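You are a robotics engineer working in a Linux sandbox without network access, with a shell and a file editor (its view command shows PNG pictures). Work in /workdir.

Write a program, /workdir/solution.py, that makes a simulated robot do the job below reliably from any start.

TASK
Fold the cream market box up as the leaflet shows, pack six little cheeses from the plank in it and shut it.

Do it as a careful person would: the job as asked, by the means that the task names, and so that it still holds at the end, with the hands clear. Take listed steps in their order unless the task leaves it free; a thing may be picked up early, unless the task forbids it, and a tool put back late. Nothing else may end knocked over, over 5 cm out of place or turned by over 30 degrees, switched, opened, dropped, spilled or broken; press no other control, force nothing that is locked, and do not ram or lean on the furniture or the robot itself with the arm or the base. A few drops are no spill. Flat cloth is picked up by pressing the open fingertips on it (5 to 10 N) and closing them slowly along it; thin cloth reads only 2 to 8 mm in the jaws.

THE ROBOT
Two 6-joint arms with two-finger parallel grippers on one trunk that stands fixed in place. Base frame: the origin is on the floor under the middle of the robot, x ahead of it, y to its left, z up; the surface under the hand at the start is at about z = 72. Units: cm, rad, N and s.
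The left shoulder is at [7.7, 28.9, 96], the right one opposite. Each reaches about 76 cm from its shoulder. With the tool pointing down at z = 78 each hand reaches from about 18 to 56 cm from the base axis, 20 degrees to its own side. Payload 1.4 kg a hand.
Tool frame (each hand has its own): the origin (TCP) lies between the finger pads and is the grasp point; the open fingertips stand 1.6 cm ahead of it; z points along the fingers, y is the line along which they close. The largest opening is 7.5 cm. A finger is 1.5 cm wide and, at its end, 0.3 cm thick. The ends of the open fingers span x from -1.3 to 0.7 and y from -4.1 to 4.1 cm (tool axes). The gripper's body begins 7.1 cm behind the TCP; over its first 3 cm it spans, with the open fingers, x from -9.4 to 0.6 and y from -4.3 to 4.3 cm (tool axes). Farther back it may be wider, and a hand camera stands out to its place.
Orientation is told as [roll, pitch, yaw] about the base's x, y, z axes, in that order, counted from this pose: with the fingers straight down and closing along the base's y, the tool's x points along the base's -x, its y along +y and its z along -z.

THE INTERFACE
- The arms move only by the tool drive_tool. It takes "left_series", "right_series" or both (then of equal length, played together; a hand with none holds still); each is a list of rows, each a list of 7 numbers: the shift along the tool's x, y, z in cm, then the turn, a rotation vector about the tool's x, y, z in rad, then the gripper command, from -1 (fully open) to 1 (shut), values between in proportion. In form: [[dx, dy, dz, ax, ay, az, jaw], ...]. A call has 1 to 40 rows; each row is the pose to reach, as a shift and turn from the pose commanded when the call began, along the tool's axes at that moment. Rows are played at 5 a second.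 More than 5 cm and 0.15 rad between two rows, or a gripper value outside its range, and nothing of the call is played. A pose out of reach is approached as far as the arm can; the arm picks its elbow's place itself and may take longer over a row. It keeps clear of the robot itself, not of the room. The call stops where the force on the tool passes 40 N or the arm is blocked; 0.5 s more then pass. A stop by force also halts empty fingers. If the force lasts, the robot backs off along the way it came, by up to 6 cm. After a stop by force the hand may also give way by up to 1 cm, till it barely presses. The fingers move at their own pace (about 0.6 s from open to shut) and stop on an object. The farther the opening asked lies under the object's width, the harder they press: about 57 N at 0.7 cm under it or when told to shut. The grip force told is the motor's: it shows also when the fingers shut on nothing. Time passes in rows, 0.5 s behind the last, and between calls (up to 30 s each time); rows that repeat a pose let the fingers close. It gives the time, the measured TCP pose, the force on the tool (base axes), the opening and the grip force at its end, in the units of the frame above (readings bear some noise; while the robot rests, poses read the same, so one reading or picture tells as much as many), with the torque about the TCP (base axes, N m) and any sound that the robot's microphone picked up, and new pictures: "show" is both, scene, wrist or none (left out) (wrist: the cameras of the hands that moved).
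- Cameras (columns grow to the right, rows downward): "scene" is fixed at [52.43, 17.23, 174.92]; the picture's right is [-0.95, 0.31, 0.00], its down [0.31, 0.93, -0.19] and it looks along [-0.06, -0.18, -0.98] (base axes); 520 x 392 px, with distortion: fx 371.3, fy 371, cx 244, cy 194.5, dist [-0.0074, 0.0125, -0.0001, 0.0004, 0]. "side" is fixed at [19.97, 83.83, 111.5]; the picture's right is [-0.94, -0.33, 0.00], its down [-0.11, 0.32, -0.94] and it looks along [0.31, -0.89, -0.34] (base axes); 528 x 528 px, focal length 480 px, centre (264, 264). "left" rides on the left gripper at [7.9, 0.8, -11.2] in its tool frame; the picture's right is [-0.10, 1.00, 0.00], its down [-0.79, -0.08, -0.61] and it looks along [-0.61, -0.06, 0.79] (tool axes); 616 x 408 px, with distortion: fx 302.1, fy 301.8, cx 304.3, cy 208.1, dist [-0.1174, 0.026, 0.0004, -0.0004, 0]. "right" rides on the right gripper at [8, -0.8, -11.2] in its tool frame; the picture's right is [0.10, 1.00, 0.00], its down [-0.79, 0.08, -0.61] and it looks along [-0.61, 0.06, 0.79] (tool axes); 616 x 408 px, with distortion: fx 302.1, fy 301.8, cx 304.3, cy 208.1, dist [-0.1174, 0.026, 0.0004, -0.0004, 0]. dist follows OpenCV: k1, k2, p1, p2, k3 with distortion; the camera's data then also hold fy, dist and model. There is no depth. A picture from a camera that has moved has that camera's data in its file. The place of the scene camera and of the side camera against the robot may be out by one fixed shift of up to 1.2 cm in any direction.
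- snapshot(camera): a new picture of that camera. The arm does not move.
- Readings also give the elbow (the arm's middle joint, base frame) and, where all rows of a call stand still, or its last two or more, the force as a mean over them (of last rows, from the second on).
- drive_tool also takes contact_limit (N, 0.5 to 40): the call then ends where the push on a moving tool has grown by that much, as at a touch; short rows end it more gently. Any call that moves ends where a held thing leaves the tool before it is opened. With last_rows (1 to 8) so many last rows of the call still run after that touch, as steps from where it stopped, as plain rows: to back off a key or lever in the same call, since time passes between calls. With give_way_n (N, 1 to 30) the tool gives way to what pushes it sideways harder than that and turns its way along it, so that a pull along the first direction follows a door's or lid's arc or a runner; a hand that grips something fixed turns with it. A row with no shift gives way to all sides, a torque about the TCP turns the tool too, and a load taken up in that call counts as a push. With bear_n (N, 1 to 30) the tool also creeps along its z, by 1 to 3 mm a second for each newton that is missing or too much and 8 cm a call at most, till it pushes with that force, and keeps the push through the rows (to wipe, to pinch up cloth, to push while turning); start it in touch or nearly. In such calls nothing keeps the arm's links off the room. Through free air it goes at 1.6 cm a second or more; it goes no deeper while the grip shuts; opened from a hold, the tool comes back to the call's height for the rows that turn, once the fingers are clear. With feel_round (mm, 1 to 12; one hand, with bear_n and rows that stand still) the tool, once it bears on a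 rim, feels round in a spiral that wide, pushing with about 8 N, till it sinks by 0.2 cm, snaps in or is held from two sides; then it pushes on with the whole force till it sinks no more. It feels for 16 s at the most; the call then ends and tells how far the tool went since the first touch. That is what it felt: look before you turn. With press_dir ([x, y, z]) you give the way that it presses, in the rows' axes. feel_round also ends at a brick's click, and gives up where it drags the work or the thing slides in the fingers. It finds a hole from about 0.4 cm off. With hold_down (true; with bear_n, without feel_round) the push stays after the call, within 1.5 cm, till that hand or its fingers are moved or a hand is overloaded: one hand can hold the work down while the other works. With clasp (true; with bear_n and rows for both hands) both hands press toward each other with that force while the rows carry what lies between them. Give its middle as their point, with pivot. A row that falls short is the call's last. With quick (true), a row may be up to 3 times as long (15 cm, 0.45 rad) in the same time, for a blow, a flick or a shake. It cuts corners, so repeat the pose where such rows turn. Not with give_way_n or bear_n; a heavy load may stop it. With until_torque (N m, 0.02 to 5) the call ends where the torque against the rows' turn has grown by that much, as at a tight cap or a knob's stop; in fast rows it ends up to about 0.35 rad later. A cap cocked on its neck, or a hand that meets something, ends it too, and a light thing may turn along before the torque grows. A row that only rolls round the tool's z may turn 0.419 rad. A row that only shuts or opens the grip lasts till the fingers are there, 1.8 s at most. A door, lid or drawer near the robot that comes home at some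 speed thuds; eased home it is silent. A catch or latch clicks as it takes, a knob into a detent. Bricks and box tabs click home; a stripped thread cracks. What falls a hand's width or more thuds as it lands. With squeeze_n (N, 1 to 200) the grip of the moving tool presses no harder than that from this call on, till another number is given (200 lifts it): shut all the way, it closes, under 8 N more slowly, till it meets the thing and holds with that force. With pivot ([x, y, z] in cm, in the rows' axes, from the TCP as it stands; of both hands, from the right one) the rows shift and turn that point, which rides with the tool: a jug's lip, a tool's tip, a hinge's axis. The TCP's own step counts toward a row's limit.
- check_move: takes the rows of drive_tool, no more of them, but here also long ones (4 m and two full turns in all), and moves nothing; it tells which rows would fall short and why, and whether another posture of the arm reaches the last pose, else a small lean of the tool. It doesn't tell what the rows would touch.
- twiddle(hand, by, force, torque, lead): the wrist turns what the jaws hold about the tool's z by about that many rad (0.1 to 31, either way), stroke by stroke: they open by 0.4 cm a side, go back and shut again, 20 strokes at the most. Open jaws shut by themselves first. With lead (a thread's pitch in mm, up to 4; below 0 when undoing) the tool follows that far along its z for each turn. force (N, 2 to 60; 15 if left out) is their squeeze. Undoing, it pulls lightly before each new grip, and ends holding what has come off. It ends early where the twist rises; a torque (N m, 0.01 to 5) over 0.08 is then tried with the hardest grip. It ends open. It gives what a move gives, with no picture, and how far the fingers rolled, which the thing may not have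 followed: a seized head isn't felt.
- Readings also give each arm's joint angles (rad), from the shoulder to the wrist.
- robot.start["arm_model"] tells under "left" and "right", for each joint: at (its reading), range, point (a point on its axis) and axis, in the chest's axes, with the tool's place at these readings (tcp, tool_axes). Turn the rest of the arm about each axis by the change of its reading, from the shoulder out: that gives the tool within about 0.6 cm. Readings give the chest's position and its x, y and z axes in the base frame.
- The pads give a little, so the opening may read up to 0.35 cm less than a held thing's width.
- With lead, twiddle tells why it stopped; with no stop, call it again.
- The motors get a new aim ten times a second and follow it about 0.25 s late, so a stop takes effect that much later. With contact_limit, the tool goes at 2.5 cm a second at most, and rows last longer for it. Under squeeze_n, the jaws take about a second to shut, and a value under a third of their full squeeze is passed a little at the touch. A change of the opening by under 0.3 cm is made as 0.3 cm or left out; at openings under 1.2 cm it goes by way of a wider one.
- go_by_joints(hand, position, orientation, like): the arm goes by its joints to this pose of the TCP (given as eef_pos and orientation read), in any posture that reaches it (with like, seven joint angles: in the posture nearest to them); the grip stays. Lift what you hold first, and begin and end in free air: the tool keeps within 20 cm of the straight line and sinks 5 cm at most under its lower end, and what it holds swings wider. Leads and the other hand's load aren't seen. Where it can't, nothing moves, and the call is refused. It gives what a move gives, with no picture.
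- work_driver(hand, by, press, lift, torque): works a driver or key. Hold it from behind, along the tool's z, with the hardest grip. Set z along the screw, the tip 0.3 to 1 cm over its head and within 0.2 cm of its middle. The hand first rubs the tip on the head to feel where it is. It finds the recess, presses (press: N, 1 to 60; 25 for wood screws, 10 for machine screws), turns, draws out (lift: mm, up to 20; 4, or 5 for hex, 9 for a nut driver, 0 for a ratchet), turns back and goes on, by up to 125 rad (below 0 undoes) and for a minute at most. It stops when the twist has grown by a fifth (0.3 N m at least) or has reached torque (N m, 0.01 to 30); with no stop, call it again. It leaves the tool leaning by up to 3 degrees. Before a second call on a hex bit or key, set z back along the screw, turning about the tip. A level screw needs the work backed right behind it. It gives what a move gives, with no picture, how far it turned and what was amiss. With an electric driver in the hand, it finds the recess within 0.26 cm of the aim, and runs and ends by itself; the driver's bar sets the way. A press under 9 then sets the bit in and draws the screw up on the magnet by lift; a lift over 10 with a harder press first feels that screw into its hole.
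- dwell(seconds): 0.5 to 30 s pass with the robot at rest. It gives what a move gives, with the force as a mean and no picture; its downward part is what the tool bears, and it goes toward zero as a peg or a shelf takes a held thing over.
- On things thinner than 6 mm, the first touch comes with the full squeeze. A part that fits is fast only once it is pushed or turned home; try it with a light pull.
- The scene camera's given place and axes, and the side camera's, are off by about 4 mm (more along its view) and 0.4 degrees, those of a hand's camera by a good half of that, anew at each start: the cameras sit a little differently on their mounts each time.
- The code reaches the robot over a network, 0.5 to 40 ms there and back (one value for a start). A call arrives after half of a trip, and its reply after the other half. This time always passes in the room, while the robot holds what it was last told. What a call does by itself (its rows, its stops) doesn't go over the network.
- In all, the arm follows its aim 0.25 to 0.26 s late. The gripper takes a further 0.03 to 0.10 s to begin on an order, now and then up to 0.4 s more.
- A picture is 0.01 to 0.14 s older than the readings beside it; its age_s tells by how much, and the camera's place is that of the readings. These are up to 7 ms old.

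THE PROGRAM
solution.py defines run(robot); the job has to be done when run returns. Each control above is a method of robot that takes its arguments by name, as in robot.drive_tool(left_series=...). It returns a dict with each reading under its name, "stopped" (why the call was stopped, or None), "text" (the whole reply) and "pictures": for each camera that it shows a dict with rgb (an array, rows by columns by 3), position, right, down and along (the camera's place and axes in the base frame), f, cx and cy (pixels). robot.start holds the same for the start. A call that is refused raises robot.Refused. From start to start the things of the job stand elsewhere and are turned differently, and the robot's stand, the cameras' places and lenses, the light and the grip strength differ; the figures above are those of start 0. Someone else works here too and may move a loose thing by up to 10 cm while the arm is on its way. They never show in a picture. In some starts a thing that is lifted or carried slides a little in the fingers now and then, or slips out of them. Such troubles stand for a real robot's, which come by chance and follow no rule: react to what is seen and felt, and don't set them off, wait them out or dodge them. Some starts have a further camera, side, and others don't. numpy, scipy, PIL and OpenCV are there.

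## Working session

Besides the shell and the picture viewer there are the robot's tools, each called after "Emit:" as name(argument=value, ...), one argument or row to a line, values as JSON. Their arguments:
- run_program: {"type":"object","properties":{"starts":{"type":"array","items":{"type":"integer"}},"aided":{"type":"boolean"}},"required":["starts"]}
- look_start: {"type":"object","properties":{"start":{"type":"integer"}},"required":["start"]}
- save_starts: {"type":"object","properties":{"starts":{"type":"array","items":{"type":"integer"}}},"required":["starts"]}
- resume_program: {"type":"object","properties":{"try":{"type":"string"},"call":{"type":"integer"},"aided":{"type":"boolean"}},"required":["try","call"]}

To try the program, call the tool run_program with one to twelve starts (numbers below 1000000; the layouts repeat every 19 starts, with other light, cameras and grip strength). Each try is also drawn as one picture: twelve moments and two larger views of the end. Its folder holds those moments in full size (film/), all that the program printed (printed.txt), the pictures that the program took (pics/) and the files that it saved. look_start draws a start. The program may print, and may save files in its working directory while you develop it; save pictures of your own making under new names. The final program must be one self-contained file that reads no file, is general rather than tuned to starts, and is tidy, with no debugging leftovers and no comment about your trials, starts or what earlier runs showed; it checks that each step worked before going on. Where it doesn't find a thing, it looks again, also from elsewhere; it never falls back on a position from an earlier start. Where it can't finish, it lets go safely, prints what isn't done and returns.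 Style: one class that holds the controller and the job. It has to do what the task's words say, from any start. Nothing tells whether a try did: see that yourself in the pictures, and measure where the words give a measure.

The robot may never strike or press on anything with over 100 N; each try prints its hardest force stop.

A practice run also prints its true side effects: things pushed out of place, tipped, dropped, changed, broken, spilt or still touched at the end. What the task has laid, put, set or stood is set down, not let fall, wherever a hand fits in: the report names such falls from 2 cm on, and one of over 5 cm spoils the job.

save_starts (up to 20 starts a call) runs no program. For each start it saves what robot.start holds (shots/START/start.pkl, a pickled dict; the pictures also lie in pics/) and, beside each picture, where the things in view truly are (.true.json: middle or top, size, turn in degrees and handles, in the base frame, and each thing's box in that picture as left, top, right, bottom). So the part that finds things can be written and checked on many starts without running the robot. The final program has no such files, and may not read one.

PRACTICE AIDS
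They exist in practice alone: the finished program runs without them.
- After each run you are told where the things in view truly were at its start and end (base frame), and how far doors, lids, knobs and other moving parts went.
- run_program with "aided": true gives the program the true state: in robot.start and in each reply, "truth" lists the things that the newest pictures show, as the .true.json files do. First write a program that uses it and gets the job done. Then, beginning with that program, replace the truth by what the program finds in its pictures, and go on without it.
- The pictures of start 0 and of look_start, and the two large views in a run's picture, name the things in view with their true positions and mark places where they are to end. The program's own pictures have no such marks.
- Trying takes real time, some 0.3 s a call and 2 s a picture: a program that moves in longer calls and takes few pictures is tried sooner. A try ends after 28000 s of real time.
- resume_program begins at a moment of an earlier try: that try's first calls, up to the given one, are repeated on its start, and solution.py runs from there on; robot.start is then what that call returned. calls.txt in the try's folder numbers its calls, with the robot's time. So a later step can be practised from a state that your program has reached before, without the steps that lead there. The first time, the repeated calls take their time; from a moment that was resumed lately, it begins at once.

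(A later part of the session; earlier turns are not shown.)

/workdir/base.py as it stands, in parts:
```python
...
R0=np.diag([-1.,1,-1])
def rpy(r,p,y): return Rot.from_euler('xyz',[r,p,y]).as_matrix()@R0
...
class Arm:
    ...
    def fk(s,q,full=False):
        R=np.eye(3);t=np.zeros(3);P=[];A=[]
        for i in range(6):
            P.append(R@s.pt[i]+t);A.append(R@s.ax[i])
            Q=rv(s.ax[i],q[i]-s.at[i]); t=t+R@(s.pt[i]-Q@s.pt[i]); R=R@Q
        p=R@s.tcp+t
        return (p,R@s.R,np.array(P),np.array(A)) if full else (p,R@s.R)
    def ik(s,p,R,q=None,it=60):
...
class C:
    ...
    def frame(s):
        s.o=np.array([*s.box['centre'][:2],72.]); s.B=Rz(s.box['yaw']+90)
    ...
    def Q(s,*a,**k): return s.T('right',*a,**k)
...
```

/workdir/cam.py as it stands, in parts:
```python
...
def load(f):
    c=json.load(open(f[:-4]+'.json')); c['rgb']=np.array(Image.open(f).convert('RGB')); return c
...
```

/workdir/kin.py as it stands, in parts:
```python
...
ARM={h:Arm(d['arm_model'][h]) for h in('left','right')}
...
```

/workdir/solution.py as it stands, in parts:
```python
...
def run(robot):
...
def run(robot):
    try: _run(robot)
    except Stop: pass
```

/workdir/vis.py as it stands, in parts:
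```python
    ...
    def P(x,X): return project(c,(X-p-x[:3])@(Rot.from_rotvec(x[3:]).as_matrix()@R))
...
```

View /workdir/runs/020_start0/film.png

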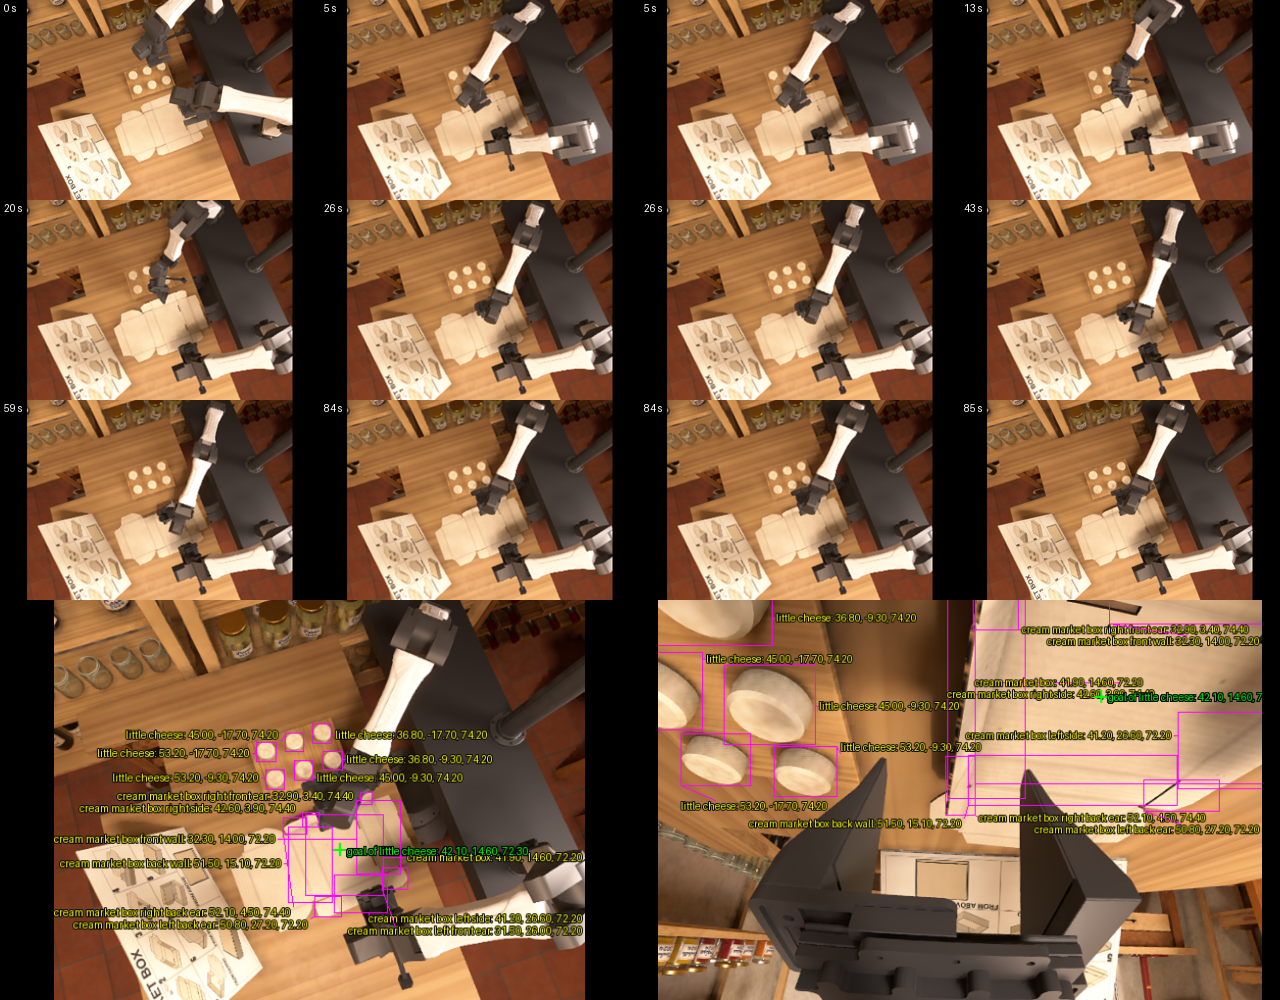

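```bash
cd /workdir && tail -n 30 runs/020_start0/solution.py; for r in 021 022 023; do echo == $r; sed -n '/^def run/,$p' runs/${r}_start0/solution.py | head -30; cat runs/${r}_start0/log.txt; done; ls pics
```

```text
    """tool pointing toward azimuth az (deg), tilt from vertical; spin about its own axis counted from base yaw 0"""
    return Rz(az)@Ry(-tilt)@Rz(spin-az)
def boot(c,U=0):
    L,Q=c.L,c.Q
    RL=lean(-90,15,-90); RR=Rz(12)@Rx(15)@Ry(0); c.tip['right']=(-.6,-3.75,1.6)
    c.go(left=[L((U,10.6,8),RL,0)],right=[Q((U,-15.8,8),RR,7.5)],show='wrist'); c.look('left'); c.look('right')
    c.go(left=[L((U,10.6,1.2),RL,0),L((U,10.6,.5),RL,0,(0,0,-3)),L((U,10.6,.5),RL,0,(0,-3,-14))],right=[Q((U,-15.5,1.5),RR,7.5)],step=1.5)
    def at(a,R,N=8,r=24.2):
        t=np.radians(a)
        return Q((U,9.65-r*np.cos(t),r*np.sin(t)),R,7.5,(0,N*np.cos(t),-N*np.sin(t)))
    c.go(right=[Q((U,-15.5,-.9),RR,7.5),Q((U,-13.2,-.7),RR,7.5),Q((U,-14.5,0),RR,7.5,(0,8,-3))],step=.7)
    c.go(right=[at(7,RR),at(11,Rz(12)@Rx(15)@Ry(-30),7),at(13,Rz(-10)@Rx(35)@Ry(-30),6),at(13,Rx(55)@Ry(-25),3),at(10,Rx(55)@Ry(-25),0,21.)],step=1.2)
def run(robot):
    c=C(robot); c.frame(); L,Q=c.L,c.Q; U=0; RL=lean(-90,15,-90)
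    boot(c)
    a=c.box['tilt']
    c.tip['right']=(0,0,1.6)
    def pin(a,b,s,w,dz=0):
        t=np.radians(a)
        return Q((U,9.65-19.3*np.cos(t)-s*np.cos(np.radians(a+b)),dz+.15+19.3*np.sin(t)+s*np.sin(np.radians(a+b))),Rx(90-a-b)@Ry(-25),w)
    c.go(right=[pin(a,35-a,1.3,w) for w in (6,4.5,3,1.5,0,0,0,0,0)],squeeze_n=40)
    c.go(left=[L((U,10.6,.5),RL,0,(0,0,-3)),L((U,18,10),RL,0)],step=1.5)
    c.go(right=[pin(0,40,1.3,0,-.3)],step=1)
    for b in (60,80,100,115):
        c.go(right=[pin(0,b,1.3,0,-.9)]*2,step=1,tag='fold %d'%b)
    for k in range(2):
        c.r.dwell(seconds=15); c.go(right=[pin(0,b,1.3,0,-.9)],tag='hold')
    c.go(right=[pin(0,b,1.3,w,0) for w in(1,2,3,4,5,6,6)],step=1,tag='open')
    c.go(right=[pin(0,90,8,7,0)],step=1,tag='up')
    c.r.dwell(seconds=20); c.go(right=[pin(0,90,8,7,0)],tag='wait')
== 021
def run(robot):
    c=C(robot); c.resume(20,17); L,Q=c.L,c.Q; c.frame()
    c.go(right=[Q((0,-22,14),I,7.5)])
    def pin(b,s,w,dz=0):
        t=np.radians(b)
        return L((0,-9.65-s*np.cos(t),dz+.15+s*np.sin(t)),Rx(90-b)@Ry(-20),w)
    b=67
    c.go(left=[L((0,-8,10),Rx(10)@Ry(-20),4)],show='wrist'); c.look('left')
    for e,hold in ((113,0),(113,4),(130,0),(148,0),(148,20)):
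        c.frame()
        c.go(left=[pin(b,7,4),pin(b,1.5,4)]+[pin(b,1.5,0)]*5,step=1.5,squeeze_n=40)
        c.go(left=[pin(b+(e-b)*k/6,1.5,0,-.7*min(k,2)/2) for k in range(1,7)],tag='fold %d'%e)
        if hold: c.r.dwell(seconds=hold)
        c.go(left=[pin(e+(b+5-e)*k/6,1.5,0,-.3) for k in range(1,4)]+[pin((e+b)/2,1.5,w) for w in(1,2,3,4,5)]+[pin((e+b)/2-10,7,5)],tag='open')
        b=c.ang.get('right side',67) or 67
== 022
def run(robot):
    c=C(robot); c.resume(20,17); L,Q=c.L,c.Q; c.frame()
    c.go(right=[Q((0,-22,14),I,7.5)])
    def pin(b,s,w,dz=0):
        t=np.radians(b)
        return L((0,-9.65-s*np.cos(t),dz+.15+s*np.sin(t)),Rx(90-b)@Ry(-20),w)
    b=67
    c.go(left=[L((0,-8,10),Rx(10)@Ry(-20),4)],show='wrist'); c.look('left')
    for e,hold in ((113,0),(113,4),(130,0),(148,0),(148,20)):
        c.frame()
        c.go(left=[pin(b,7,4),pin(b,1.5,4)]+[pin(b,1.5,0)]*5,step=1.5,squeeze_n=40)
        c.go(left=[pin(b+(e-b)*k/6,1.5,0,-.7*min(k,2)/2) for k in range(1,7)],tag='fold %d'%e)
        if hold: c.r.dwell(seconds=hold)
        c.go(left=[pin(e+(b+5-e)*k/6,1.5,0,-.3) for k in range(1,4)]+[pin((e+b)/2,1.5,w) for w in(1,2,3,4,5)]+[pin((e+b)/2-10,7,5)],tag='open')
        b=c.ang.get('right side',67) or 67
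18  r(-0.0 -22.0 14.0) d(-0.0 -0.0 0.0) F(-2.4 -1.4 0.0) B(0.0 0.0)3/0 LS=1 RS=67 
19  l(0.0 -7.8 10.0) d(0.0 0.2 0.0) F(-0.7 1.9 -0.1) w3.99 B(0.0 0.0)3/0 RS=67 
  look left [ 0.59  0.37 -0.53] [-0.65  0.39 -2.11] 145 166
20  l(-0.1 -7.7 9.5) d(-0.1 2.5 8.0) F(-1.3 1.1 0.2) w3.99 B(0.0 0.0)3/0 RS=67  left hand out of reach, approached as far as the arm can: row 1 (row 1: the arm would meet the other arm; short by 1.5 cm and 0.07 rad)
  REACH
21 fold 113 l(-0.2 -6.9 8.5) d(-0.2 2.2 7.7) F(2.0 -0.8 0.8) B(0.0 0.0)3/0 RS=67 
22 open l(-0.2 -6.9 14.8) d(-0.2 4.0 7.8) F(-2.2 1.8 -1.6) w5.05 B(0.0 0.0)3/0 RS=67 
23  l(-0.1 -7.9 15.1) d(-0.1 2.3 13.6) F(0.6 0.3 0.3) w4.03 B(0.0 0.0)3/0 RS=67  left hand out of reach, approached as far as the arm can: row 2 (row 2: the arm would meet the other arm; short by 0.7 cm and 0.087 rad)
  REACH
24 fold 113 l(-0.1 -7.1 13.7) d(-0.1 1.9 12.9) F(1.9 -0.3 -0.5) B(0.0 0.0)3/0 RS=67 
26 open l(-0.0 -6.8 20.4) d(-0.0 4.1 13.4) F(-0.8 2.5 -0.4) w5.02 B(0.0 0.0)3/0 RS=67 
27  l(-0.0 -8.2 20.4) d(-0.0 2.0 18.8) F(-0.2 0.5 0.2) w4.03 B(0.0 0.0)3/0 RS=67  left hand out of reach, approached as far as the arm can: row 3 (row 3: the arm would meet the other arm; short by 1.2 cm and 0.017 rad)
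  REACH
28 fold 130 l(-0.0 -7.1 18.9) d(-0.0 1.6 18.3) F(-0.1 0.3 0.4) B(0.0 0.0)3/0 RS=67 
29 open l(-0.1 -6.0 25.7) d(-0.1 3.9 18.5) F(0.9 -0.7 1.3) w5.02 B(0.0 0.0)3/0 RS=67 
30  l(-0.3 -8.2 20.1) d(-0.3 2.1 18.6) F(-1.1 0.5 -0.4) B(0.0 0.0)3/0 RS=67 
31 fold 148 l(0.0 -6.9 18.5) d(0.0 1.5 18.2) F(-1.2 -0.4 0.8) B(0.0 0.0)3/0 RS=67 
32 open l(-0.0 -4.7 24.5) d(-0.0 4.1 17.5) F(-0.8 0.4 -1.6) w5.05 B(0.0 0.0)3/0 RS=67 
33  l(-0.2 -8.1 20.0) d(-0.2 2.1 18.5) F(1.2 0.4 0.0) B(0.0 0.0)3/0 RS=67 
34 fold 148 l(-0.1 -6.9 18.4) d(-0.1 1.5 18.1) F(-1.6 -0.2 1.5) B(0.0 0.0)3/0 RS=67 
36 open l(0.1 -4.8 24.5) d(0.1 3.9 17.5) F(-1.1 -0.1 -1.3) w4.98 B(0.0 0.0)3/0 RS=67 
== 023
def run(robot):
    c=C(robot); c.resume(20,17); L,Q=c.L,c.Q; c.frame()
    c.go(right=[Q((-8,-42,16),I,7.5)])
    def pin(b,s,w,dz=0):
        t=np.radians(b)
        return L((0,-9.65-s*np.cos(t),dz+.15+s*np.sin(t)),Rx(90-b)@Ry(-20),w)
    b=67
    c.go(left=[L((0,-8,10),Rx(10)@Ry(-20),4)],show='wrist'); c.look('left')
    for e,hold in ((113,0),(113,4),(130,0),(148,0),(148,20)):
        c.frame()
        c.go(left=[pin(b,7,4),pin(b,1.5,4)]+[pin(b,1.5,0)]*5,step=1.5,squeeze_n=40)
        c.go(left=[pin(b+(e-b)*k/6,1.5,0,-.7*min(k,2)/2) for k in range(1,7)],tag='fold %d'%e)
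        if hold: c.r.dwell(seconds=hold)
        c.go(left=[pin(e+(b+5-e)*k/6,1.5,0,-.3) for k in range(1,4)]+[pin((e+b)/2,1.5,w) for w in(1,2,3,4,5)]+[pin((e+b)/2-10,7,5)],tag='open')
        b=c.ang.get('right side',67) or 67
_run=run
def run(robot):
    try: _run(robot)
    except Stop: pass
18  r(-8.1 -42.2 15.9) d(-0.1 -0.2 -0.1) F(-0.9 -0.3 -0.3) B(0.0 0.0)3/0 LS=1 LLW=1 
19  l(-0.0 -8.0 10.1) d(-0.0 -0.0 0.1) F(-0.4 1.6 -0.1) w3.99 B(0.0 0.0)3/0 RS=67 
  look left [ 0.57  0.37 -0.53] [-0.62  0.39 -2.19] 146 161
20  l(-0.1 -10.2 1.8) d(-0.1 0.1 0.2) F(0.1 -0.8 0.0) w0.23 B(-0.0 -0.1)4/0 RS=67 
21 fold 113 l(0.3 -9.3 1.3) d(0.3 -0.2 0.5) F(-0.9 -0.8 3.0) w0.23 B(0.3 -0.3)4/0 RS=112 
22 open l(0.1 -10.8 7.0) d(0.1 0.0 -0.0) F(-0.8 1.5 0.3) w5.02 B(0.3 0.8)3/0 RS=67 
23  l(-0.1 -10.1 1.7) d(-0.1 0.1 0.2) F(0.5 -1.2 0.4) w0.23 B(-0.1 -0.1)4/0 RS=66 
24 fold 113 l(0.2 -9.3 1.2) d(0.2 -0.2 0.4) F(0.0 -1.1 2.6) w0.23 B(0.2 -0.3)4/0 RS=112 
26 open l(-0.1 -10.9 7.2) d(-0.1 0.0 0.1) F(-0.9 1.7 0.9) w5.05 B(0.1 0.6)3/0 RS=67 
27  l(-0.1 -10.3 1.7) d(-0.1 -0.0 0.2) F(0.0 0.1 -0.2) w0.23 B(-0.0 -0.2)4/0 RS=66 
28 fold 130 l(0.3 -8.9 1.0) d(0.3 -0.2 0.4) F(0.9 -0.0 -0.1) w0.23 B(0.4 -0.2)3/0 RS=129 LS=1 
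29 open l(-0.3 -9.8 6.7) d(-0.3 0.1 -0.4) F(-2.1 2.1 0.1) w5.02 B(0.2 0.8)3/0 RS=70 
30  l(-0.1 -10.1 1.6) d(-0.1 0.1 0.0) F(0.5 -1.3 -0.1) w0.23 B(-0.0 -0.2)4/0 RS=70 
31 fold 148 l(0.7 -8.6 1.1) d(0.7 -0.2 0.9) F(-0.2 0.1 3.9) w0.30 B(0.6 -0.0)5/2 RS=142 RFE=-10 RBE=-10 LS=2 
32 open l(-0.1 -8.5 6.7) d(-0.1 0.1 -0.3) F(-1.3 1.3 -0.7) w5.05 B(0.2 1.0)3/0 RS=77 RFE=-1 RBE=-1 
33  l(-0.1 -9.9 1.7) d(-0.1 0.0 0.1) F(-0.0 -0.9 1.1) w0.23 B(-0.1 -0.2)4/0 RS=77 RFE=-1 RBE=-1 
34 fold 148 l(0.7 -8.6 0.9) d(0.7 -0.2 0.7) F(-1.5 0.7 3.6) w0.30 B(0.6 -0.1)4/1 RS=143 RFE=-11 RBE=-11 LS=1 
36 open l(-0.1 -8.2 6.7) d(-0.1 -0.1 -0.3) F(1.9 -0.9 -1.6) w5.05 B(0.2 0.4)3/0 RS=87 RFE=-10 RBE=-10 LS=1 
```

```bash
cd /workdir && python3 -c "
from PIL import Image
import glob
for f in sorted(glob.glob('tmp/*.png')): print(f, Image.open(f).size)
"; cat tmp/calmod2.py; cat tmp/tips2.py
```

```text
tmp/L_005_left.png (1012, 572)
tmp/L_006_left.png (1012, 572)
tmp/L_007_left.png (1012, 572)
tmp/L_008_left.png (1012, 572)
tmp/L_012_left.png (1012, 572)
tmp/L_013_left.png (1012, 572)
tmp/L_015_left.png (1012, 572)
tmp/L_016_left.png (1012, 572)
tmp/all_scene.png (2080, 1960)
tmp/o.png (1560, 1020)
tmp/s.png (1200, 560)
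tmp/s0_left.png (1232, 816)
tmp/s0_right.png (1232, 816)
tmp/s0_scene.png (1040, 784)
tmp/s0_side.png (1056, 1056)
tmp/t.png (1232, 408)
import sys,pickle; sys.path.insert(0,'/workdir')
import os; os.chdir('/workdir/tmp')
exec(open('/workdir/vis.py').read()); exec(open('/workdir/base.py').read())
out=pickle.load(open('calfit.pkl','rb')); T=pickle.load(open('tipcal.pkl','rb'))
sc=np.array([1,1,1,20,20,20.]); blocks=[]
for run,(rows,o,B) in out.items():
    am=pickle.load(open('/workdir/shots/%s/start.pkl'%run[9:],'rb'))['arm_model']
    for h in H:
        a=Arm(am[h]); t=T[int(run[9:]),h]-[0,0,.1]
        for r in rows:
            if r['h']!=h or r['n']<.8*r['tot'] or r['n']<120: continue
            q=np.array(r['l'][h+'_joint angles'])[[0,1,3,4,5,6]]; p,R,P,A=a.fk(q,True); pt=np.array(r['l'][h+'_eef_pos']); pc=r['pc']+r['Rc']@t
            w=Rot.from_matrix(B@r['R']@r['Rc'].T).as_rotvec(); d=o+B@r['p']-pc+np.cross(w,pt-pc)
            J=np.vstack([np.cross(A,p-P).T,A.T])
            ms=[(P[2],1.2,2),(P[3],.8,3),(P[4],.4,4),(p-12*R[:,2],.8,6)]
            tau=np.array([sum(np.cross(x-P[i],[0,0,-m*.0981])@A[i] for x,m,k in ms if k>i) for i in range(6)])
            blocks.append((len(set(b[0] for b in blocks)|{(run,h)})-1 and (run,h) or (run,h),np.r_[d,w],J,tau,pt-o,q))
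keys=list(dict.fromkeys(b[0] for b in blocks)); runs=list(out)
for mode in('none','grav','grav+sign'):
    M=[];Y=[]
    for k,y,J,tau,r,q in blocks:
        m=np.zeros((6,24+6+12)); i=keys.index(k); m[:,6*i:6*i+6]=J; j=24+3*runs.index(k[0]); m[:2,j:j+2]=-np.eye(2); m[:,j+2]=-np.r_[np.cross([0,0,1],r),0,0,1]
        if 'grav' in mode: m[:,30:36]=J*tau
        if 'sign' in mode: m[:,36:]=J*np.tanh(tau/.15)
        M.append(m*sc[:,None]);Y.append(y*sc)
    M=np.array(M);Y=np.array(Y); W=np.ones(len(Y)); pr=np.r_[[.06]*24,[.05,.05,.006]*2,[.01]*3,[.03]*3,[.01]*6]
    for it in range(6):
        A_=(M*W[:,None,None]).reshape(-1,42); x=np.linalg.solve(A_.T@A_/.01+np.diag(1/pr**2),A_.T@(Y*W[:,None]).ravel()/.01); e=Y-M@x; W=1/np.sqrt(1+(e**2).mean(1)/.02)
    print(mode,'grav',np.degrees(x[30:36]),'sign',np.degrees(x[36:]),'box',x[24:30])
    for i,k in enumerate(keys):
        ee=e[[b[0]==k for b in blocks]]/sc; m=1.48*np.median(abs(ee),0); print('  ',k,len(ee),np.degrees(x[6*i:6*i+6]),m[:3],np.degrees(m[3:]),'max',abs(ee).max(0)[:3])
print(np.array([b[3] for b in blocks]).mean(0),np.array([b[3] for b in blocks]).std(0)); print(a.rng)
import sys,pickle,os; os.chdir('/workdir/tmp')
exec(open('/workdir/vis.py').read()); exec(open('/workdir/base.py').read())
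def apex(c,u0):
    x0,y0=int(u0[0])-25,int(u0[1])-25
    g=cv2.GaussianBlur(c['rgb'][y0:y0+56,x0:x0+51,0].astype(np.float32),(0,0),.6); g=cv2.resize(g,None,fx=4,fy=4,interpolation=cv2.INTER_CUBIC)
    lo=np.percentile(g[-40:],15); res=None; th=lo+30
    for it in range(2):
        n,lab,st,_=cv2.connectedComponentsWithStats((g<th).astype(np.uint8)); k=1+np.argmax([(lab[-30:]==i).sum() for i in range(1,n)])
        ys,xs=np.nonzero(lab==k); y=ys.min(); x=xs[ys<y+8].mean()
        th=(np.median(g[y+16:y+28,int(x)-3:int(x)+4])+np.median(g[max(y-20,0):max(y-10,1),int(x)-8:int(x)+9]))/2
    return np.array([x0+(x+.5)/4-.5,y0+y/4-.5])
T={}
for n in range(19):
    s=pickle.load(open(f'/workdir/shots/{n}/start.pkl','rb'))
    for h in H:
        c=s['pictures'][h]; pc,Rc=campose(c); p=np.array(s[h+'_eef_pos']); R=rpy(*s[h+'_orientation'])
        X=np.array([(p+R@[.6,y,1.6]-pc)@Rc for y in(-3.9,3.9)]); U=np.array([apex(c,u) for u in project(c,X)])
        t=np.zeros(3)
        for it in range(4):
            r=(project(c,X-t)-U).ravel(); J=np.stack([((project(c,X-t-1e-4*e)-U).ravel()-r)/1e-4 for e in np.eye(3)],1); t-=np.linalg.lstsq(J,r,rcond=None)[0]
        T[n,h]=t; print(n,h[0],t,'%.1f'%abs(r).max(),end=' | ')
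    print()
for h in H: A=np.array([T[n,h] for n in range(19)]); print(h,A.mean(0),A.std(0))
pickle.dump(T,open('tipcal.pkl','wb'))
```

View /workdir/tmp/L_007_left.png

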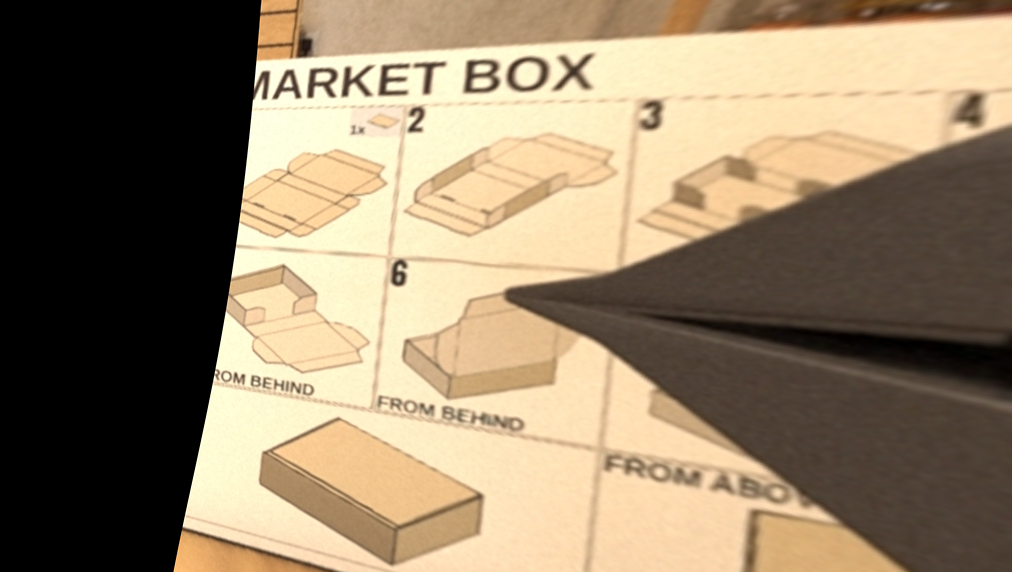

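```bash
cd /workdir && cat > tmp/lag.py <<'EOF'
import sys,pickle,os; os.chdir('/workdir/tmp')
exec(open('/workdir/vis.py').read()); exec(open('/workdir/base.py').read())
for run in('024_start0','024_start5'):
    rec=pickle.load(open(f'/workdir/runs/{run}/rec.pkl','rb')); am=pickle.load(open('/workdir/shots/%s/start.pkl'%run[9:],'rb'))['arm_model']
    for h in H:
        a=Arm(am[h]); E=[];D=[];M=[]; prev=None
        for cmd,hs,l in rec:
            q=np.array(l[h+'_joint angles'])[[0,1,3,4,5,6]]; p,R,P,A=a.fk(q,True); J=np.vstack([np.cross(A,p-P).T,A.T])
            pm,Rm=np.array(l[h+'_eef_pos']),rpy(*l[h+'_orientation'])
            M.append(np.r_[pm-p,np.degrees(Rot.from_matrix(Rm@R.T).as_rotvec())])
            if h in hs and prev is not None and not l['stopped'] and np.linalg.cond(J/np.array([20,20,20,1,1,1])[:,None])<40:
                e=np.linalg.solve(J,np.r_[pm-cmd[h][0],Rot.from_matrix(Rm@cmd[h][1].T).as_rotvec()]); E.append(np.degrees(e)); D.append(np.degrees(q-prev))
            prev=q
        E=np.array(E);D=np.array(D);M=np.array(M)
        print(run,h,len(E),'fk mismatch max',abs(M).max(0))
        for i in range(6):
            print('   j%d'%i,' '.join('%s: %.2f+-%.2f (%d)'%(n,E[m,i].mean(),E[m,i].std(),m.sum()) for n,m in(('neg',D[:,i]<-1),('pos',D[:,i]>1)) if m.any()))
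print(rec[0][2].keys())
EOF
python3 tmp/lag.py; sed -n '/^def run/,$p' runs/024_start0/solution.py | head -30; cat runs/024_start0/printed.txt | head
```

```text
024_start0 left 23 fk mismatch max [0.06 0.07 0.07 0.16 0.18 0.14]
   j0 neg: 0.14+-0.17 (11) pos: -0.04+-0.11 (9)
   j1 neg: 0.36+-0.34 (9) pos: -0.22+-0.37 (14)
   j2 neg: 0.12+-0.34 (16) pos: -0.02+-0.28 (6)
   j3 neg: 0.28+-0.26 (13) pos: -0.21+-0.23 (9)
   j4 neg: 0.27+-0.19 (10) pos: -0.24+-0.19 (11)
   j5 neg: 0.27+-0.21 (11) pos: -0.13+-0.18 (12)
024_start0 right 23 fk mismatch max [0.07 0.06 0.07 0.11 0.18 0.17]
   j0 neg: 0.11+-0.08 (11) pos: -0.05+-0.09 (12)
   j1 neg: 0.43+-0.25 (10) pos: -0.37+-0.61 (12)
   j2 neg: 0.42+-0.74 (12) pos: -0.32+-0.58 (11)
   j3 neg: 0.23+-0.42 (12) pos: -0.23+-0.75 (11)
   j4 neg: 0.20+-0.11 (10) pos: -0.27+-0.24 (12)
   j5 neg: 0.22+-0.11 (11) pos: -0.19+-0.15 (12)
024_start5 left 23 fk mismatch max [0.04 0.05 0.06 0.1  0.14 0.14]
   j0 neg: 0.11+-0.12 (11) pos: -0.12+-0.09 (10)
   j1 neg: 0.45+-0.24 (10) pos: 0.02+-0.45 (13)
   j2 neg: -0.08+-0.45 (12) pos: -0.26+-0.26 (10)
   j3 neg: 0.31+-0.20 (10) pos: -0.03+-0.42 (12)
   j4 neg: 0.28+-0.18 (12) pos: -0.12+-0.18 (10)
   j5 neg: 0.26+-0.10 (10) pos: -0.15+-0.17 (13)
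024_start5 right 21 fk mismatch max [0.11 0.06 0.07 0.09 0.15 0.21]
   j0 neg: 0.11+-0.10 (11) pos: 0.00+-0.11 (10)
   j1 neg: 0.42+-0.37 (12) pos: -0.17+-0.45 (9)
   j2 neg: 0.11+-0.41 (8) pos: -0.20+-0.46 (13)
   j3 neg: 0.25+-0.33 (14) pos: 0.02+-0.43 (6)
   j4 neg: 0.27+-0.21 (10) pos: -0.22+-0.26 (9)
   j5 neg: 0.30+-0.14 (8) pos: -0.13+-0.28 (13)
dict_keys(['stopped', 'time_s', 'left_eef_pos', 'left_orientation', 'left_force', 'left_wrist_torque', 'left_grip_width', 'left_finger_force', 'left_joint angles', 'left_elbow', 'right_eef_pos', 'right_orientation', 'right_force', 'right_wrist_torque', 'right_grip_width', 'right_finger_force', 'right_joint angles', 'right_elbow', "left joints allow a turn about the tool's z of", "right joints allow a turn about the tool's z of", 'chest position', 'chest axes', 'truth'])
def run(robot):
    c=C(robot); c.frame(); rng=np.random.default_rng(1); data=[]
    park={'left':((30,45,97),rpy(0,0,0),7.5),'right':((30,-42,97),rpy(0,0,0),7.5)}
    c.go(left=[park['left']],right=[park['right']])
    sc=robot.snapshot(camera='scene')['pictures']['scene']
    for h,sg in (('left',1),('right',-1)):
        a=c.arm[h]; n=0
        while n<22:
            x=np.array([rng.uniform(-12,14),rng.uniform(-14,14),rng.uniform(9,20)])
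            R=lean(rng.uniform(-180,180),rng.uniform(0,50),rng.uniform(-90,90))
            p,Rw,_=c.T(h,x,R); q,e=a.ik(p,Rw)
            if e>.02 or (q<a.rng[:,0]+.15).any() or (q>a.rng[:,1]-.15).any() or abs(q[4])>1.35 and 0: continue
            cam=p+Rw@[8,0,-11.2]; d=Rw@[-.61,0,.79]; wr=p-18*Rw[:,2]
            if d[2]>-.55 or min(cam[0],wr[0])<27 or cam[2]<80: continue
            hit=c.B.T@(cam+d*(72-cam[2])/d[2]-c.o)
            if abs(hit[0]-4)>14 or abs(hit[1])>10: continue
            ok=True; qq=None
            for pp,RR,_ in c.rows(h,[(p,Rw,7.5)],3,.12):
                qq,e=a.ik(pp,RR,qq if qq is not None else np.array(c.last[h+'_joint angles'])[[0,1,3,4,5,6]]); ok&=e<.02
            if not ok: continue
            n+=1
            try: c.go(**{h:[(p,Rw,[7.5,0,3][n%3])]},show='wrist')
            except Stop: c.sync(h)
            data.append((h,{k:v for k,v in c.last.items() if k not in('pictures','text')},c.last['pictures'][h]))
        c.go(**{h:[(np.array([36,sg*22,95.]),rpy(0,0,0),7.5),park[h]]})
    pickle.dump((data,sc,c.o,c.B),open('cal.pkl','wb'))
_run=run
def run(robot):
    try: _run(robot)
    except Stop: pass
```

```bash
mkdir -p /workdir/old && cd /workdir && mv base.py boot.py mk.sh dry.py old/ && cp vis.py old/ && cat > p_head.py <<'EOF'
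"""Folds the market box from its flat blank, packs six cheeses and shuts it.

Lengths are in cm and angles in degrees, joint angles in rad. The box frame has
its origin on the table under the middle of the floor, u toward the lid, v to
the left and z up. Panels are described where they lie in the flat blank.
"""
from collections import namedtuple

import cv2
import numpy as np
from scipy.spatial.transform import Rotation

HANDS = ("left", "right")
TABLE = 72.0
CARD = 0.3
OPEN = 7.5
TIP = (0.0, 0.0, 1.6)
DOWN = np.diag([-1.0, 1.0, -1.0])
JOINTS = [0, 1, 3, 4, 5, 6]
STIFFNESS = np.array([80.0, 80.0, 80.0, 12.0, 12.0, 10.0])
FLEX = np.radians([0.0, 0.0, 0.0, 1.1, 1.0, 1.0])

# A place for a hand: its point `tip` (tool axes) at `point`, pushing with `force`.
Way = namedtuple("Way", "point turn width tip force", defaults=(None, TIP, (0, 0, 0)))
Panel = namedtuple("Panel", "parent pivot axis outline")


def mirrored(outline):
    return [(u, -v) for u, v in outline]


def whole(half):
    return half + mirrored(half)[::-1]


SIDE = [(-6.8, 9.65), (6.8, 9.65), (6.8, 14.52), (-6.8, 14.52)]
FRONT_EAR = [(-6.8, 9.95), (-12.75, 9.95), (-12.75, 13.25), (-10.8, 14.3), (-6.8, 14.3)]
BACK_EAR = [(6.8, 9.95), (12.6, 9.95), (12.6, 13.25), (10.7, 14.3), (6.8, 14.3)]
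WING = [(12.7, 9.2), (24.65, 9.2), (23.25, 13.25), (17.2, 13.25), (14.9, 11.98), (13.37, 10.58)]
INNER = [(-17.45, 3.7), (-17.75, 3.8), (-17.75, 6.8), (-17.45, 6.9), (-17.45, 9.1), (-12.75, 9.35)]
PANELS = {
    "floor": Panel(None, None, None, whole([(-7.15, 9.65), (7.15, 9.65)])),
    "left side": Panel("floor", (0, 9.65), (1, 0, 0), SIDE),
    "right side": Panel("floor", (0, -9.65), (-1, 0, 0), mirrored(SIDE)),
    "left front ear": Panel("left side", (-6.8, 0), (0, 1, 0), FRONT_EAR),
    "right front ear": Panel("right side", (-6.8, 0), (0, 1, 0), mirrored(FRONT_EAR)),
    "left back ear": Panel("left side", (6.8, 0), (0, -1, 0), BACK_EAR),
    "right back ear": Panel("right side", (6.8, 0), (0, -1, 0), mirrored(BACK_EAR)),
    "front wall": Panel("floor", (-7.15, 0), (0, 1, 0), whole([(-12.05, 9.65), (-7.15, 9.65)])),
    "wall top": Panel("front wall", (-12.05, 0), (0, 1, 0), whole([(-12.75, 9.35), (-12.05, 9.35)])),
    "inner wall": Panel("wall top", (-12.75, 0), (0, 1, 0), whole(INNER)),
    "back wall": Panel("floor", (7.15, 0), (0, -1, 0), whole([(7.15, 9.65), (12.1, 9.65)])),
    "lid": Panel("back wall", (12.1, 0), (0, -1, 0), whole([(12.1, 9.2), (25.35, 9.2)])),
    "left lid wing": Panel("lid", (0, 9.2), (1, 0, 0), WING),
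    "right lid wing": Panel("lid", (0, -9.2), (-1, 0, 0), mirrored(WING)),
    "lid flap": Panel("lid", (25.35, 0), (0, -1, 0), whole([(25.35, 8.65), (29.5, 7.45)])),
}


def spin(vector):
    """Matrix of a rotation vector in rad."""
    angle = np.sqrt(np.dot(vector, vector))
    if angle < 1e-12:
        return np.eye(3)
    x, y, z = np.asarray(vector) / angle
    cross = np.array([[0, -z, y], [z, 0, -x], [-y, x, 0]])
    return np.eye(3) + np.sin(angle) * cross + (1 - np.cos(angle)) * cross @ cross


def unspin(matrix):
    return Rotation.from_matrix(matrix).as_rotvec()


def rx(angle):
    return spin([np.radians(angle), 0, 0])


def ry(angle):
    return spin([0, np.radians(angle), 0])


def rz(angle):
    return spin([0, 0, np.radians(angle)])


def lean(azimuth, tilt, roll=0.0):
    """Tool turn: rolled about the vertical, then tilted to point toward the azimuth."""
    return rz(azimuth) @ ry(-tilt) @ rz(roll - azimuth) @ DOWN


def sweep(start, end, step=10.0):
    """Values after start up to end, at most a step apart."""
    count = max(1, int(np.ceil(abs(end - start) / step)))
    return np.linspace(start, end, count + 1)[1:]


def panel_frames(angles):
    """Turn and shift that take each panel from the flat blank to the box frame."""
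    frames = {}
    for name, panel in PANELS.items():
        if panel.parent is None:
            frames[name] = (np.eye(3), np.array([0, 0, CARD / 2]))
            continue
        turn, shift = frames[panel.parent]
        fold = spin(np.radians(angles[name]) * np.array(panel.axis, float))
        pivot = np.array([*panel.pivot, 0.0])
        frames[name] = (turn @ fold, shift + turn @ (pivot - fold @ pivot))
    return frames


class Failed(Exception):
    """A step could not be done."""


EOF
cat > p_motion.py <<'EOF'
class BoxPacker:
    def __init__(self, robot):
        self.robot = robot
        self.reply = robot.start
        self.arms = {hand: self.arm_model(robot.start, hand) for hand in HANDS}
        self.offsets = {hand: np.zeros(6) for hand in HANDS}
        self.mounts = {hand: np.zeros(3) for hand in HANDS}
        self.origin = np.array([0.0, 0.0, TABLE])
        self.yaw = 0.0
        self.angles = {name: 0.0 for name in PANELS if name != "floor"}
        self.widths = {hand: OPEN for hand in HANDS}
        self.commands, self.goals = {}, {}
        for hand in HANDS:
            self.resync(hand)

    # ------------------------------------------------------------ kinematics

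    @staticmethod
    def arm_model(start, hand):
        model = start["arm_model"][hand]
        chest = np.array(start["chest position"], float)
        axes = np.array(model["axis"], float)[JOINTS]
        left, _, right = np.linalg.svd(np.array(model["tool_axes"]).T)
        return {"at": np.array(model["at"])[JOINTS], "range": np.array(model["range"])[JOINTS],
                "points": np.array(model["point"])[JOINTS] + chest,
                "axes": axes / np.linalg.norm(axes, axis=1)[:, None],
                "tcp": np.array(model["tcp"]) + chest, "turn": left @ right}

    def forward(self, hand, joints):
        """Place and turn of the TCP, and a point and the axis of each joint."""
        arm = self.arms[hand]
        turn, shift, points, axes = np.eye(3), np.zeros(3), [], []
        for point, axis, angle in zip(arm["points"], arm["axes"], joints - arm["at"]):
            points.append(turn @ point + shift)
            axes.append(turn @ axis)
            step = spin(axis * angle)
            shift = shift + turn @ (point - step @ point)
            turn = turn @ step
        return turn @ arm["tcp"] + shift, turn @ arm["turn"], np.array(points), np.array(axes)

    def inverse(self, hand, place, turn, joints):
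        """Joint angles for a pose, near the given ones, and how far they fall short."""
        limits = self.arms[hand]["range"] + self.offsets[hand][:, None]
        for _ in range(40):
            at, now, points, axes = self.forward(hand, joints)
            error = np.r_[place - at, 20 * unspin(turn @ now.T)]
            if np.linalg.norm(error) < 0.05:
                break
            jacobian = np.vstack([np.cross(axes, at - points).T, 20 * axes.T])
            step = np.linalg.solve(jacobian.T @ jacobian + np.eye(6), jacobian.T @ error)
            step *= min(1.0, 0.4 / np.abs(step).max())
            joints = np.clip(joints + step, limits[:, 0], limits[:, 1])
        return joints, np.linalg.norm(error)

    def joint_errors(self, hand, joints):
        """True joint angles less those read: fixed offsets and the sag of the wrist."""
        place, turn, points, axes = self.forward(hand, joints)
        torque = np.cross(place - 12 * turn[:, 2] - points, [0, 0, -0.0785])
        torque[3] += np.cross(points[4] - points[3], [0, 0, -0.039])
        return self.offsets[hand] + FLEX * (torque * axes).sum(1)

    def displaced(self, hand, place, turn, joints, change):
        """A pose as it is after the joints have moved by a small change."""
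        before, after = self.forward(hand, joints), self.forward(hand, joints + change)
        return place + after[0] - before[0], after[1] @ before[1].T @ turn

    def joints(self, hand):
        return np.array(self.reply[hand + "_joint angles"])[JOINTS]

    def reading(self, hand):
        turn = Rotation.from_euler("xyz", self.reply[hand + "_orientation"]).as_matrix() @ DOWN
        return np.array(self.reply[hand + "_eef_pos"], float), turn

    def pose(self, hand):
        """Where the TCP truly is, as far as known."""
        joints = self.joints(hand)
        return self.displaced(hand, *self.reading(hand), joints, self.joint_errors(hand, joints))

    def to_world(self, point):
        return self.origin + rz(self.yaw) @ np.asarray(point, float)

    def to_box(self, point):
        return rz(self.yaw).T @ (np.asarray(point, float) - self.origin)

    def where(self, hand, tip=TIP):
        """A point of the tool in the box frame."""
        place, turn = self.pose(hand)
        return self.to_box(place + turn @ np.array(tip, float))

    # ---------------------------------------------------------------- motion

    def resync(self, hand):
        self.commands[hand] = self.reading(hand)
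        self.goals[hand] = (*self.pose(hand), np.zeros(3))

    def fixed(self, point, turn, width=None):
        """A way given in the base frame."""
        return Way(self.to_box(point), rz(self.yaw).T @ turn, width)

    def plan(self, hand, ways, step, swing):
        """Rows through the ways: the true pose meant, its command and the opening."""
        place, turn, force = self.goals[hand]
        width, joints, rows = self.widths[hand], self.joints(hand), []
        for way in ways:
            tip = np.array(way.tip, float)
            first, last = place + turn @ tip, self.to_world(way.point)
            twist = unspin(turn.T @ rz(self.yaw) @ way.turn)
            push = rz(self.yaw) @ np.array(way.force, float)
            width = width if way.width is None else way.width
            count = int(np.ceil(max(1, np.linalg.norm(last - first) / step, np.linalg.norm(twist) / swing,
                                    np.linalg.norm(push - force) / 2.5)))
            for part in np.arange(1, count + 1) / count:
                now, point = turn @ spin(twist * part), first + (last - first) * part
                goal = (point - now @ tip, now, force + (push - force) * part)
                joints, _ = self.inverse(hand, goal[0], now, joints)
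                _, _, points, axes = self.forward(hand, joints)
                change = np.cross(axes, point - points) @ goal[2] / 100 * (1 / STIFFNESS + FLEX)
                change -= self.joint_errors(hand, joints)
                rows.append((goal, self.displaced(hand, goal[0], now, joints, change), width))
            place, turn, force = goal
        return rows

    def series(self, hand, rows):
        place, turn = self.commands[hand]
        return [[*map(float, turn.T @ (p - place)), *map(float, unspin(turn.T @ t)),
                 float(np.clip(1 - 2 * width / OPEN, -1, 1))] for _, (p, t), width in rows]

    def move(self, left=None, right=None, step=3.0, swing=0.11, **options):
        """Takes the hands through their ways together. Tells whether they went all the way."""
        plans = {hand: self.plan(hand, ways, step, swing)
                 for hand, ways in zip(HANDS, (left, right)) if ways}
        length = max(map(len, plans.values()))
        for first in range(0, length, 40):
            parts = {hand: (rows + rows[-1:] * (length - len(rows)))[first:first + 40]
                     for hand, rows in plans.items()}
            self.call("drive_tool", **{hand + "_series": self.series(hand, rows)
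                                       for hand, rows in parts.items()}, **options)
            for hand, rows in parts.items():
                self.goals[hand], self.commands[hand], self.widths[hand] = rows[-1]
            if self.reply["stopped"] or "out of reach" in self.reply["text"]:
                for hand in parts:
                    self.resync(hand)
                return False
        return True

    def call(self, control, **arguments):
        self.reply = getattr(self.robot, control)(**arguments)

    def on_panel(self, name, spot, heading, side, angles=None, width=None, back=0.0):
        """The way that has the fingers flat on both faces of a panel.

        The fingertips are at the spot, or so far back from it, and point toward the heading, both
        as in the flat blank. The camera is to the left (side 1) or right (-1) of the heading.
        """
        turn, shift = panel_frames({**self.angles, **(angles or {})})[name]
        along, camera = rz(heading)[:, 0], side * rz(heading)[:, 1]
        point = turn @ (np.array([*spot, 0.0]) - back * along) + shift
        return Way(point, turn @ np.column_stack([camera, np.cross(along, camera), along]), width)

EOF
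cat > dev.py <<'EOF'
# ---------------------------------------------------------------- development only
import pickle, glob, copy, os
np.set_printoptions(precision=2,suppress=True,linewidth=200)
LOG=open('log.txt','w')
def log(*a): print(*a,file=LOG,flush=True)
def f1(v): return '('+' '.join('%.1f'%x for x in v)+')'
def short(k): return ''.join(x[0] for x in k.split()).upper()
class Halt(Exception): pass
KNOWN={0:dict(left=[0.07,-0.64,1.02,-0.59,-0.67,-1.93],right=[-0.16,2.25,-3.37,4.19,2.87,-2.42])}
class Dev(BoxPacker):
    strict=True
    def __init__(s,robot,resume=None,known=None):
        s.n=0; s.states={}; s.true={}; s.tag=''; s.tips={h:TIP for h in HANDS}; s.shots=[]; s.tbox=None; s.seen={}
        s.mock='mock' in robot.start
        if resume:
            run,call=resume; s.robot=robot
            s.states={k:v for k,v in pickle.load(open(glob.glob('/workdir/runs/%03d_*/state.pkl'%run)[0],'rb')).items() if k<=call}
            s.__dict__.update(copy.deepcopy(s.states[call])); s.n=call; s.mock='mock' in robot.start
            s.reply=robot.setpose(s.reply) if s.mock else robot.start
        else:
            super().__init__(robot)
            if known is not None:
                for h in HANDS: s.offsets[h]=np.radians(KNOWN[known][h]); s.resync(h)
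        s.note()
    def save(s):
        d={k:v for k,v in s.__dict__.items() if k not in('robot','states','reply','shots')}
        d['reply']={k:v for k,v in s.reply.items() if k not in('pictures','text','arm_model','truth')}
        s.states[s.n]=copy.deepcopy(d)
    def finish(s):
        pickle.dump(s.states,open('state.pkl','wb')); pickle.dump(s.shots,open('shots.pkl','wb'))
    def note(s,reply=None):
        t=(reply or s.reply).get('truth'); s.seen={}; s.cheeses_true=[]
        for x in (t['things'] if isinstance(t,dict) else t) if t else []:
            if x['name']=='cream market box': s.tbox=x
            if x['name']=='little cheese': s.cheeses_true.append(x)
            if 'now' in x: s.seen[x['name'][17:]]=x['now']
        s.true.update(s.seen)
    def truth(s):
        if s.mock and s.n: return
        s.origin=np.array([*s.tbox['centre'][:2],TABLE]); s.yaw=s.tbox['yaw']+90
        s.angles.update(s.seen)
    def call(s,control,**a):
        super().call(control,**a); s.n+=1; s.note()
    def snap(s,*cams):
        for c in cams:
            r=s.robot.snapshot(camera=c); s.n+=1; s.note(r); s.keep(r); s.save()
    def keep(s,r=None):
        s.shots.append(dict(n=s.n,pictures=(r or s.reply)['pictures'],reply={k:v for k,v in s.reply.items() if k not in('pictures','text')},true=dict(s.true),seen=dict(s.seen),box=s.tbox,angles=dict(s.angles),origin=s.origin.copy(),yaw=s.yaw))
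    def status(s):
        if not s.tbox or s.mock: return ''
        return ' B%s%+.0f/%d '%(f1(s.to_box(s.tbox['centre'])[:2]),s.tbox['yaw']+90-s.yaw,s.tbox['tilt'])+' '.join('%s=%.0f'%(short(k),v) for k,v in s.seen.items() if abs(v)>1.4)
    def wait(s,t):
        s.call('dwell',seconds=t); s.save()
    def move(s,left=None,right=None,tag='',**k):
        ok=super().move(left,right,**k); t=''
        for h,w in zip(HANDS,(left,right)):
            if not w: continue
            p=s.where(h,w[-1].tip); t+=' %s%s d%s F%s'%(h[0],f1(p),f1(p-w[-1].point),f1(rz(-s.yaw)@s.reply[h+'_force']))
            g=s.reply[h+'_grip_width']
            if abs(g-s.widths[h])>.12: t+=' w%.2f'%g
        extra=[l for l in s.reply['text'].split('\n') if not l.startswith(('time','left_','right_','chest','truth','stop')) and 'joints allow' not in l and 'picture' not in l]
        log('%d %s'%(s.n,tag)+t+s.status(),s.reply['stopped'] or '',*extra)
        if s.reply.get('pictures'): s.keep()
        s.save()
        if not ok and s.strict and not s.reply['stopped'] and not s.mock: raise Halt
        return ok
EOF
cat > mk.sh <<'EOF'
#!/bin/bash
# usage: ./mk.sh 'Dev args' <<< body using c
cd /workdir
(cat p_head.py p_motion.py; cat p_vision.py 2>/dev/null; cat p_job.py dev.py; echo "def body(c):"; sed 's/^/    /'; cat <<E
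def run(robot):
    c=Dev(robot,$1)
    try: body(c)
    except Halt: log('HALT')
    finally: c.finish()
E
) > solution.py
EOF
chmod +x mk.sh
cat > dry.py <<'EOF'
"""dry run of solution.py on ideal arms: catches crashes and rows out of reach"""
import sys,pickle,json,runpy,os,numpy as np
sys.path.insert(0,'/workdir')
from kin import *
n=int(sys.argv[1]) if len(sys.argv)>1 else 0
class Robot:
    class Refused(Exception): pass
    def __init__(s):
        s.start=pickle.load(open(f'/workdir/shots/{n}/start.pkl','rb')); s.start['truth']=json.load(open(f'/workdir/shots/{n}/pics/000_scene.true.json'))['things']
        s.start['mock']=1; s.d=dict(s.start); s.k=0; s.sync(); s.d['truth']=None
    def sync(s):
        s.P={h:(np.array(s.d[h+'_eef_pos']),rpy(*s.d[h+'_orientation'])) for h in ARM}; s.q={h:np.array(s.d[h+'_joint angles'])[[0,1,3,4,5,6]] for h in ARM}
    def drive_tool(s,**k):
        s.k+=1; s.d=dict(s.d)
        for h in ARM:
            rows=k.get(h+'_series')
            if not rows: continue
            assert len(rows)<=40; p0,Q=s.P[h]; bad=0; prev=np.zeros(7); near=99
            for i,r in enumerate(rows):
                r=np.array(r)
                if np.linalg.norm(r[:3]-prev[:3])>5 or (Rot.from_rotvec(prev[3:6]).inv()*Rot.from_rotvec(r[3:6])).magnitude()>.15: print('call',s.k,h,'row',i,'too long')
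                prev=r; p,R=p0+Q@r[:3],Q@Rot.from_rotvec(r[3:6]).as_matrix(); s.q[h],e=ARM[h].ik(p,R,s.q[h])
                if e>bad: bad=e; at=(i,p.round(1),s.q[h].round(2))
            if bad>.1: print('call',s.k,h,'short by %.1f'%bad,*at)
            s.P[h]=(p,R); s.d[h+'_eef_pos']=list(p); s.d[h+'_orientation']=list(Rot.from_matrix(R@R0).as_euler('xyz')); s.d[h+'_grip_width']=max(.23,(1-rows[-1][6])*3.75)
            s.d[h+'_joint angles']=list(np.insert(s.q[h],2,0))
        s.d['pictures']={}; s.d['text']=''; return s.d
    def setpose(s,reply):
        s.d.update(reply); s.sync(); return s.d
    def dwell(s,**k): s.k+=1; return s.d
    def snapshot(s,camera): s.k+=1; return {'pictures':{},'text':''}
os.makedirs('/workdir/tmp/dry',exist_ok=True); os.chdir('/workdir/tmp/dry')
import warnings; warnings.simplefilter('ignore')
runpy.run_path('/workdir/solution.py')['run'](Robot()); print('dry ok')
EOF
cat kin.py | head -12; python3 - <<'EOF'
import pickle
s=pickle.load(open('/workdir/shots/0/start.pkl','rb')); print(s['chest position'], list(s))
rec=pickle.load(open('/workdir/runs/020_start0/rec.pkl','rb'))
t=rec[0][2]['truth']; print(type(t))
names=set()
for r in rec:
    t=r[2]['truth']
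    for x in (t['things'] if isinstance(t,dict) else t): names.add(x['name'])
print(names)
EOF
```

```text
import numpy as np, pickle
from scipy.spatial.transform import Rotation as Rot
R0=np.diag([-1.,1,-1])
def rpy(r,p,y): return Rot.from_euler('xyz',[r,p,y]).as_matrix()@R0
def rv(a,t):
    a=np.asarray(a,float); K=np.array([[0,-a[2],a[1]],[a[2],0,-a[0]],[-a[1],a[0],0]])
    return np.eye(3)+np.sin(t)*K+(1-np.cos(t))*K@K
class Arm:
    def __init__(s,m,chest=(0,0,96.)):
        k=[0,1,3,4,5,6]
        s.at=np.array(m['at'])[k]; s.rng=np.array(m['range'])[k]
        s.pt=np.array(m['point'])[k]+chest; ax=np.array(m['axis'])[k]; s.ax=ax/np.linalg.norm(ax,axis=1)[:,None]
[0.0, 0.0, 96.0] ['stopped', 'text', 'time_s', 'left_eef_pos', 'left_orientation', 'left_force', 'left_wrist_torque', 'left_grip_width', 'left_finger_force', 'left_joint angles', 'left_elbow', 'right_eef_pos', 'right_orientation', 'right_force', 'right_wrist_torque', 'right_grip_width', 'right_finger_force', 'right_joint angles', 'right_elbow', 'chest position', 'chest axes', 'pictures', 'arm_model']
<class 'list'>
{'cream market box left front ear', 'cream market box left side', 'cream market box back wall', 'little cheese', 'cream market box front wall', 'cream market box wall top', 'cream market box right front ear', 'cream market box inside', 'plank', 'cream market box right side', 'cream market box left back ear', 'cream market box right back ear', 'cream market box'}
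```

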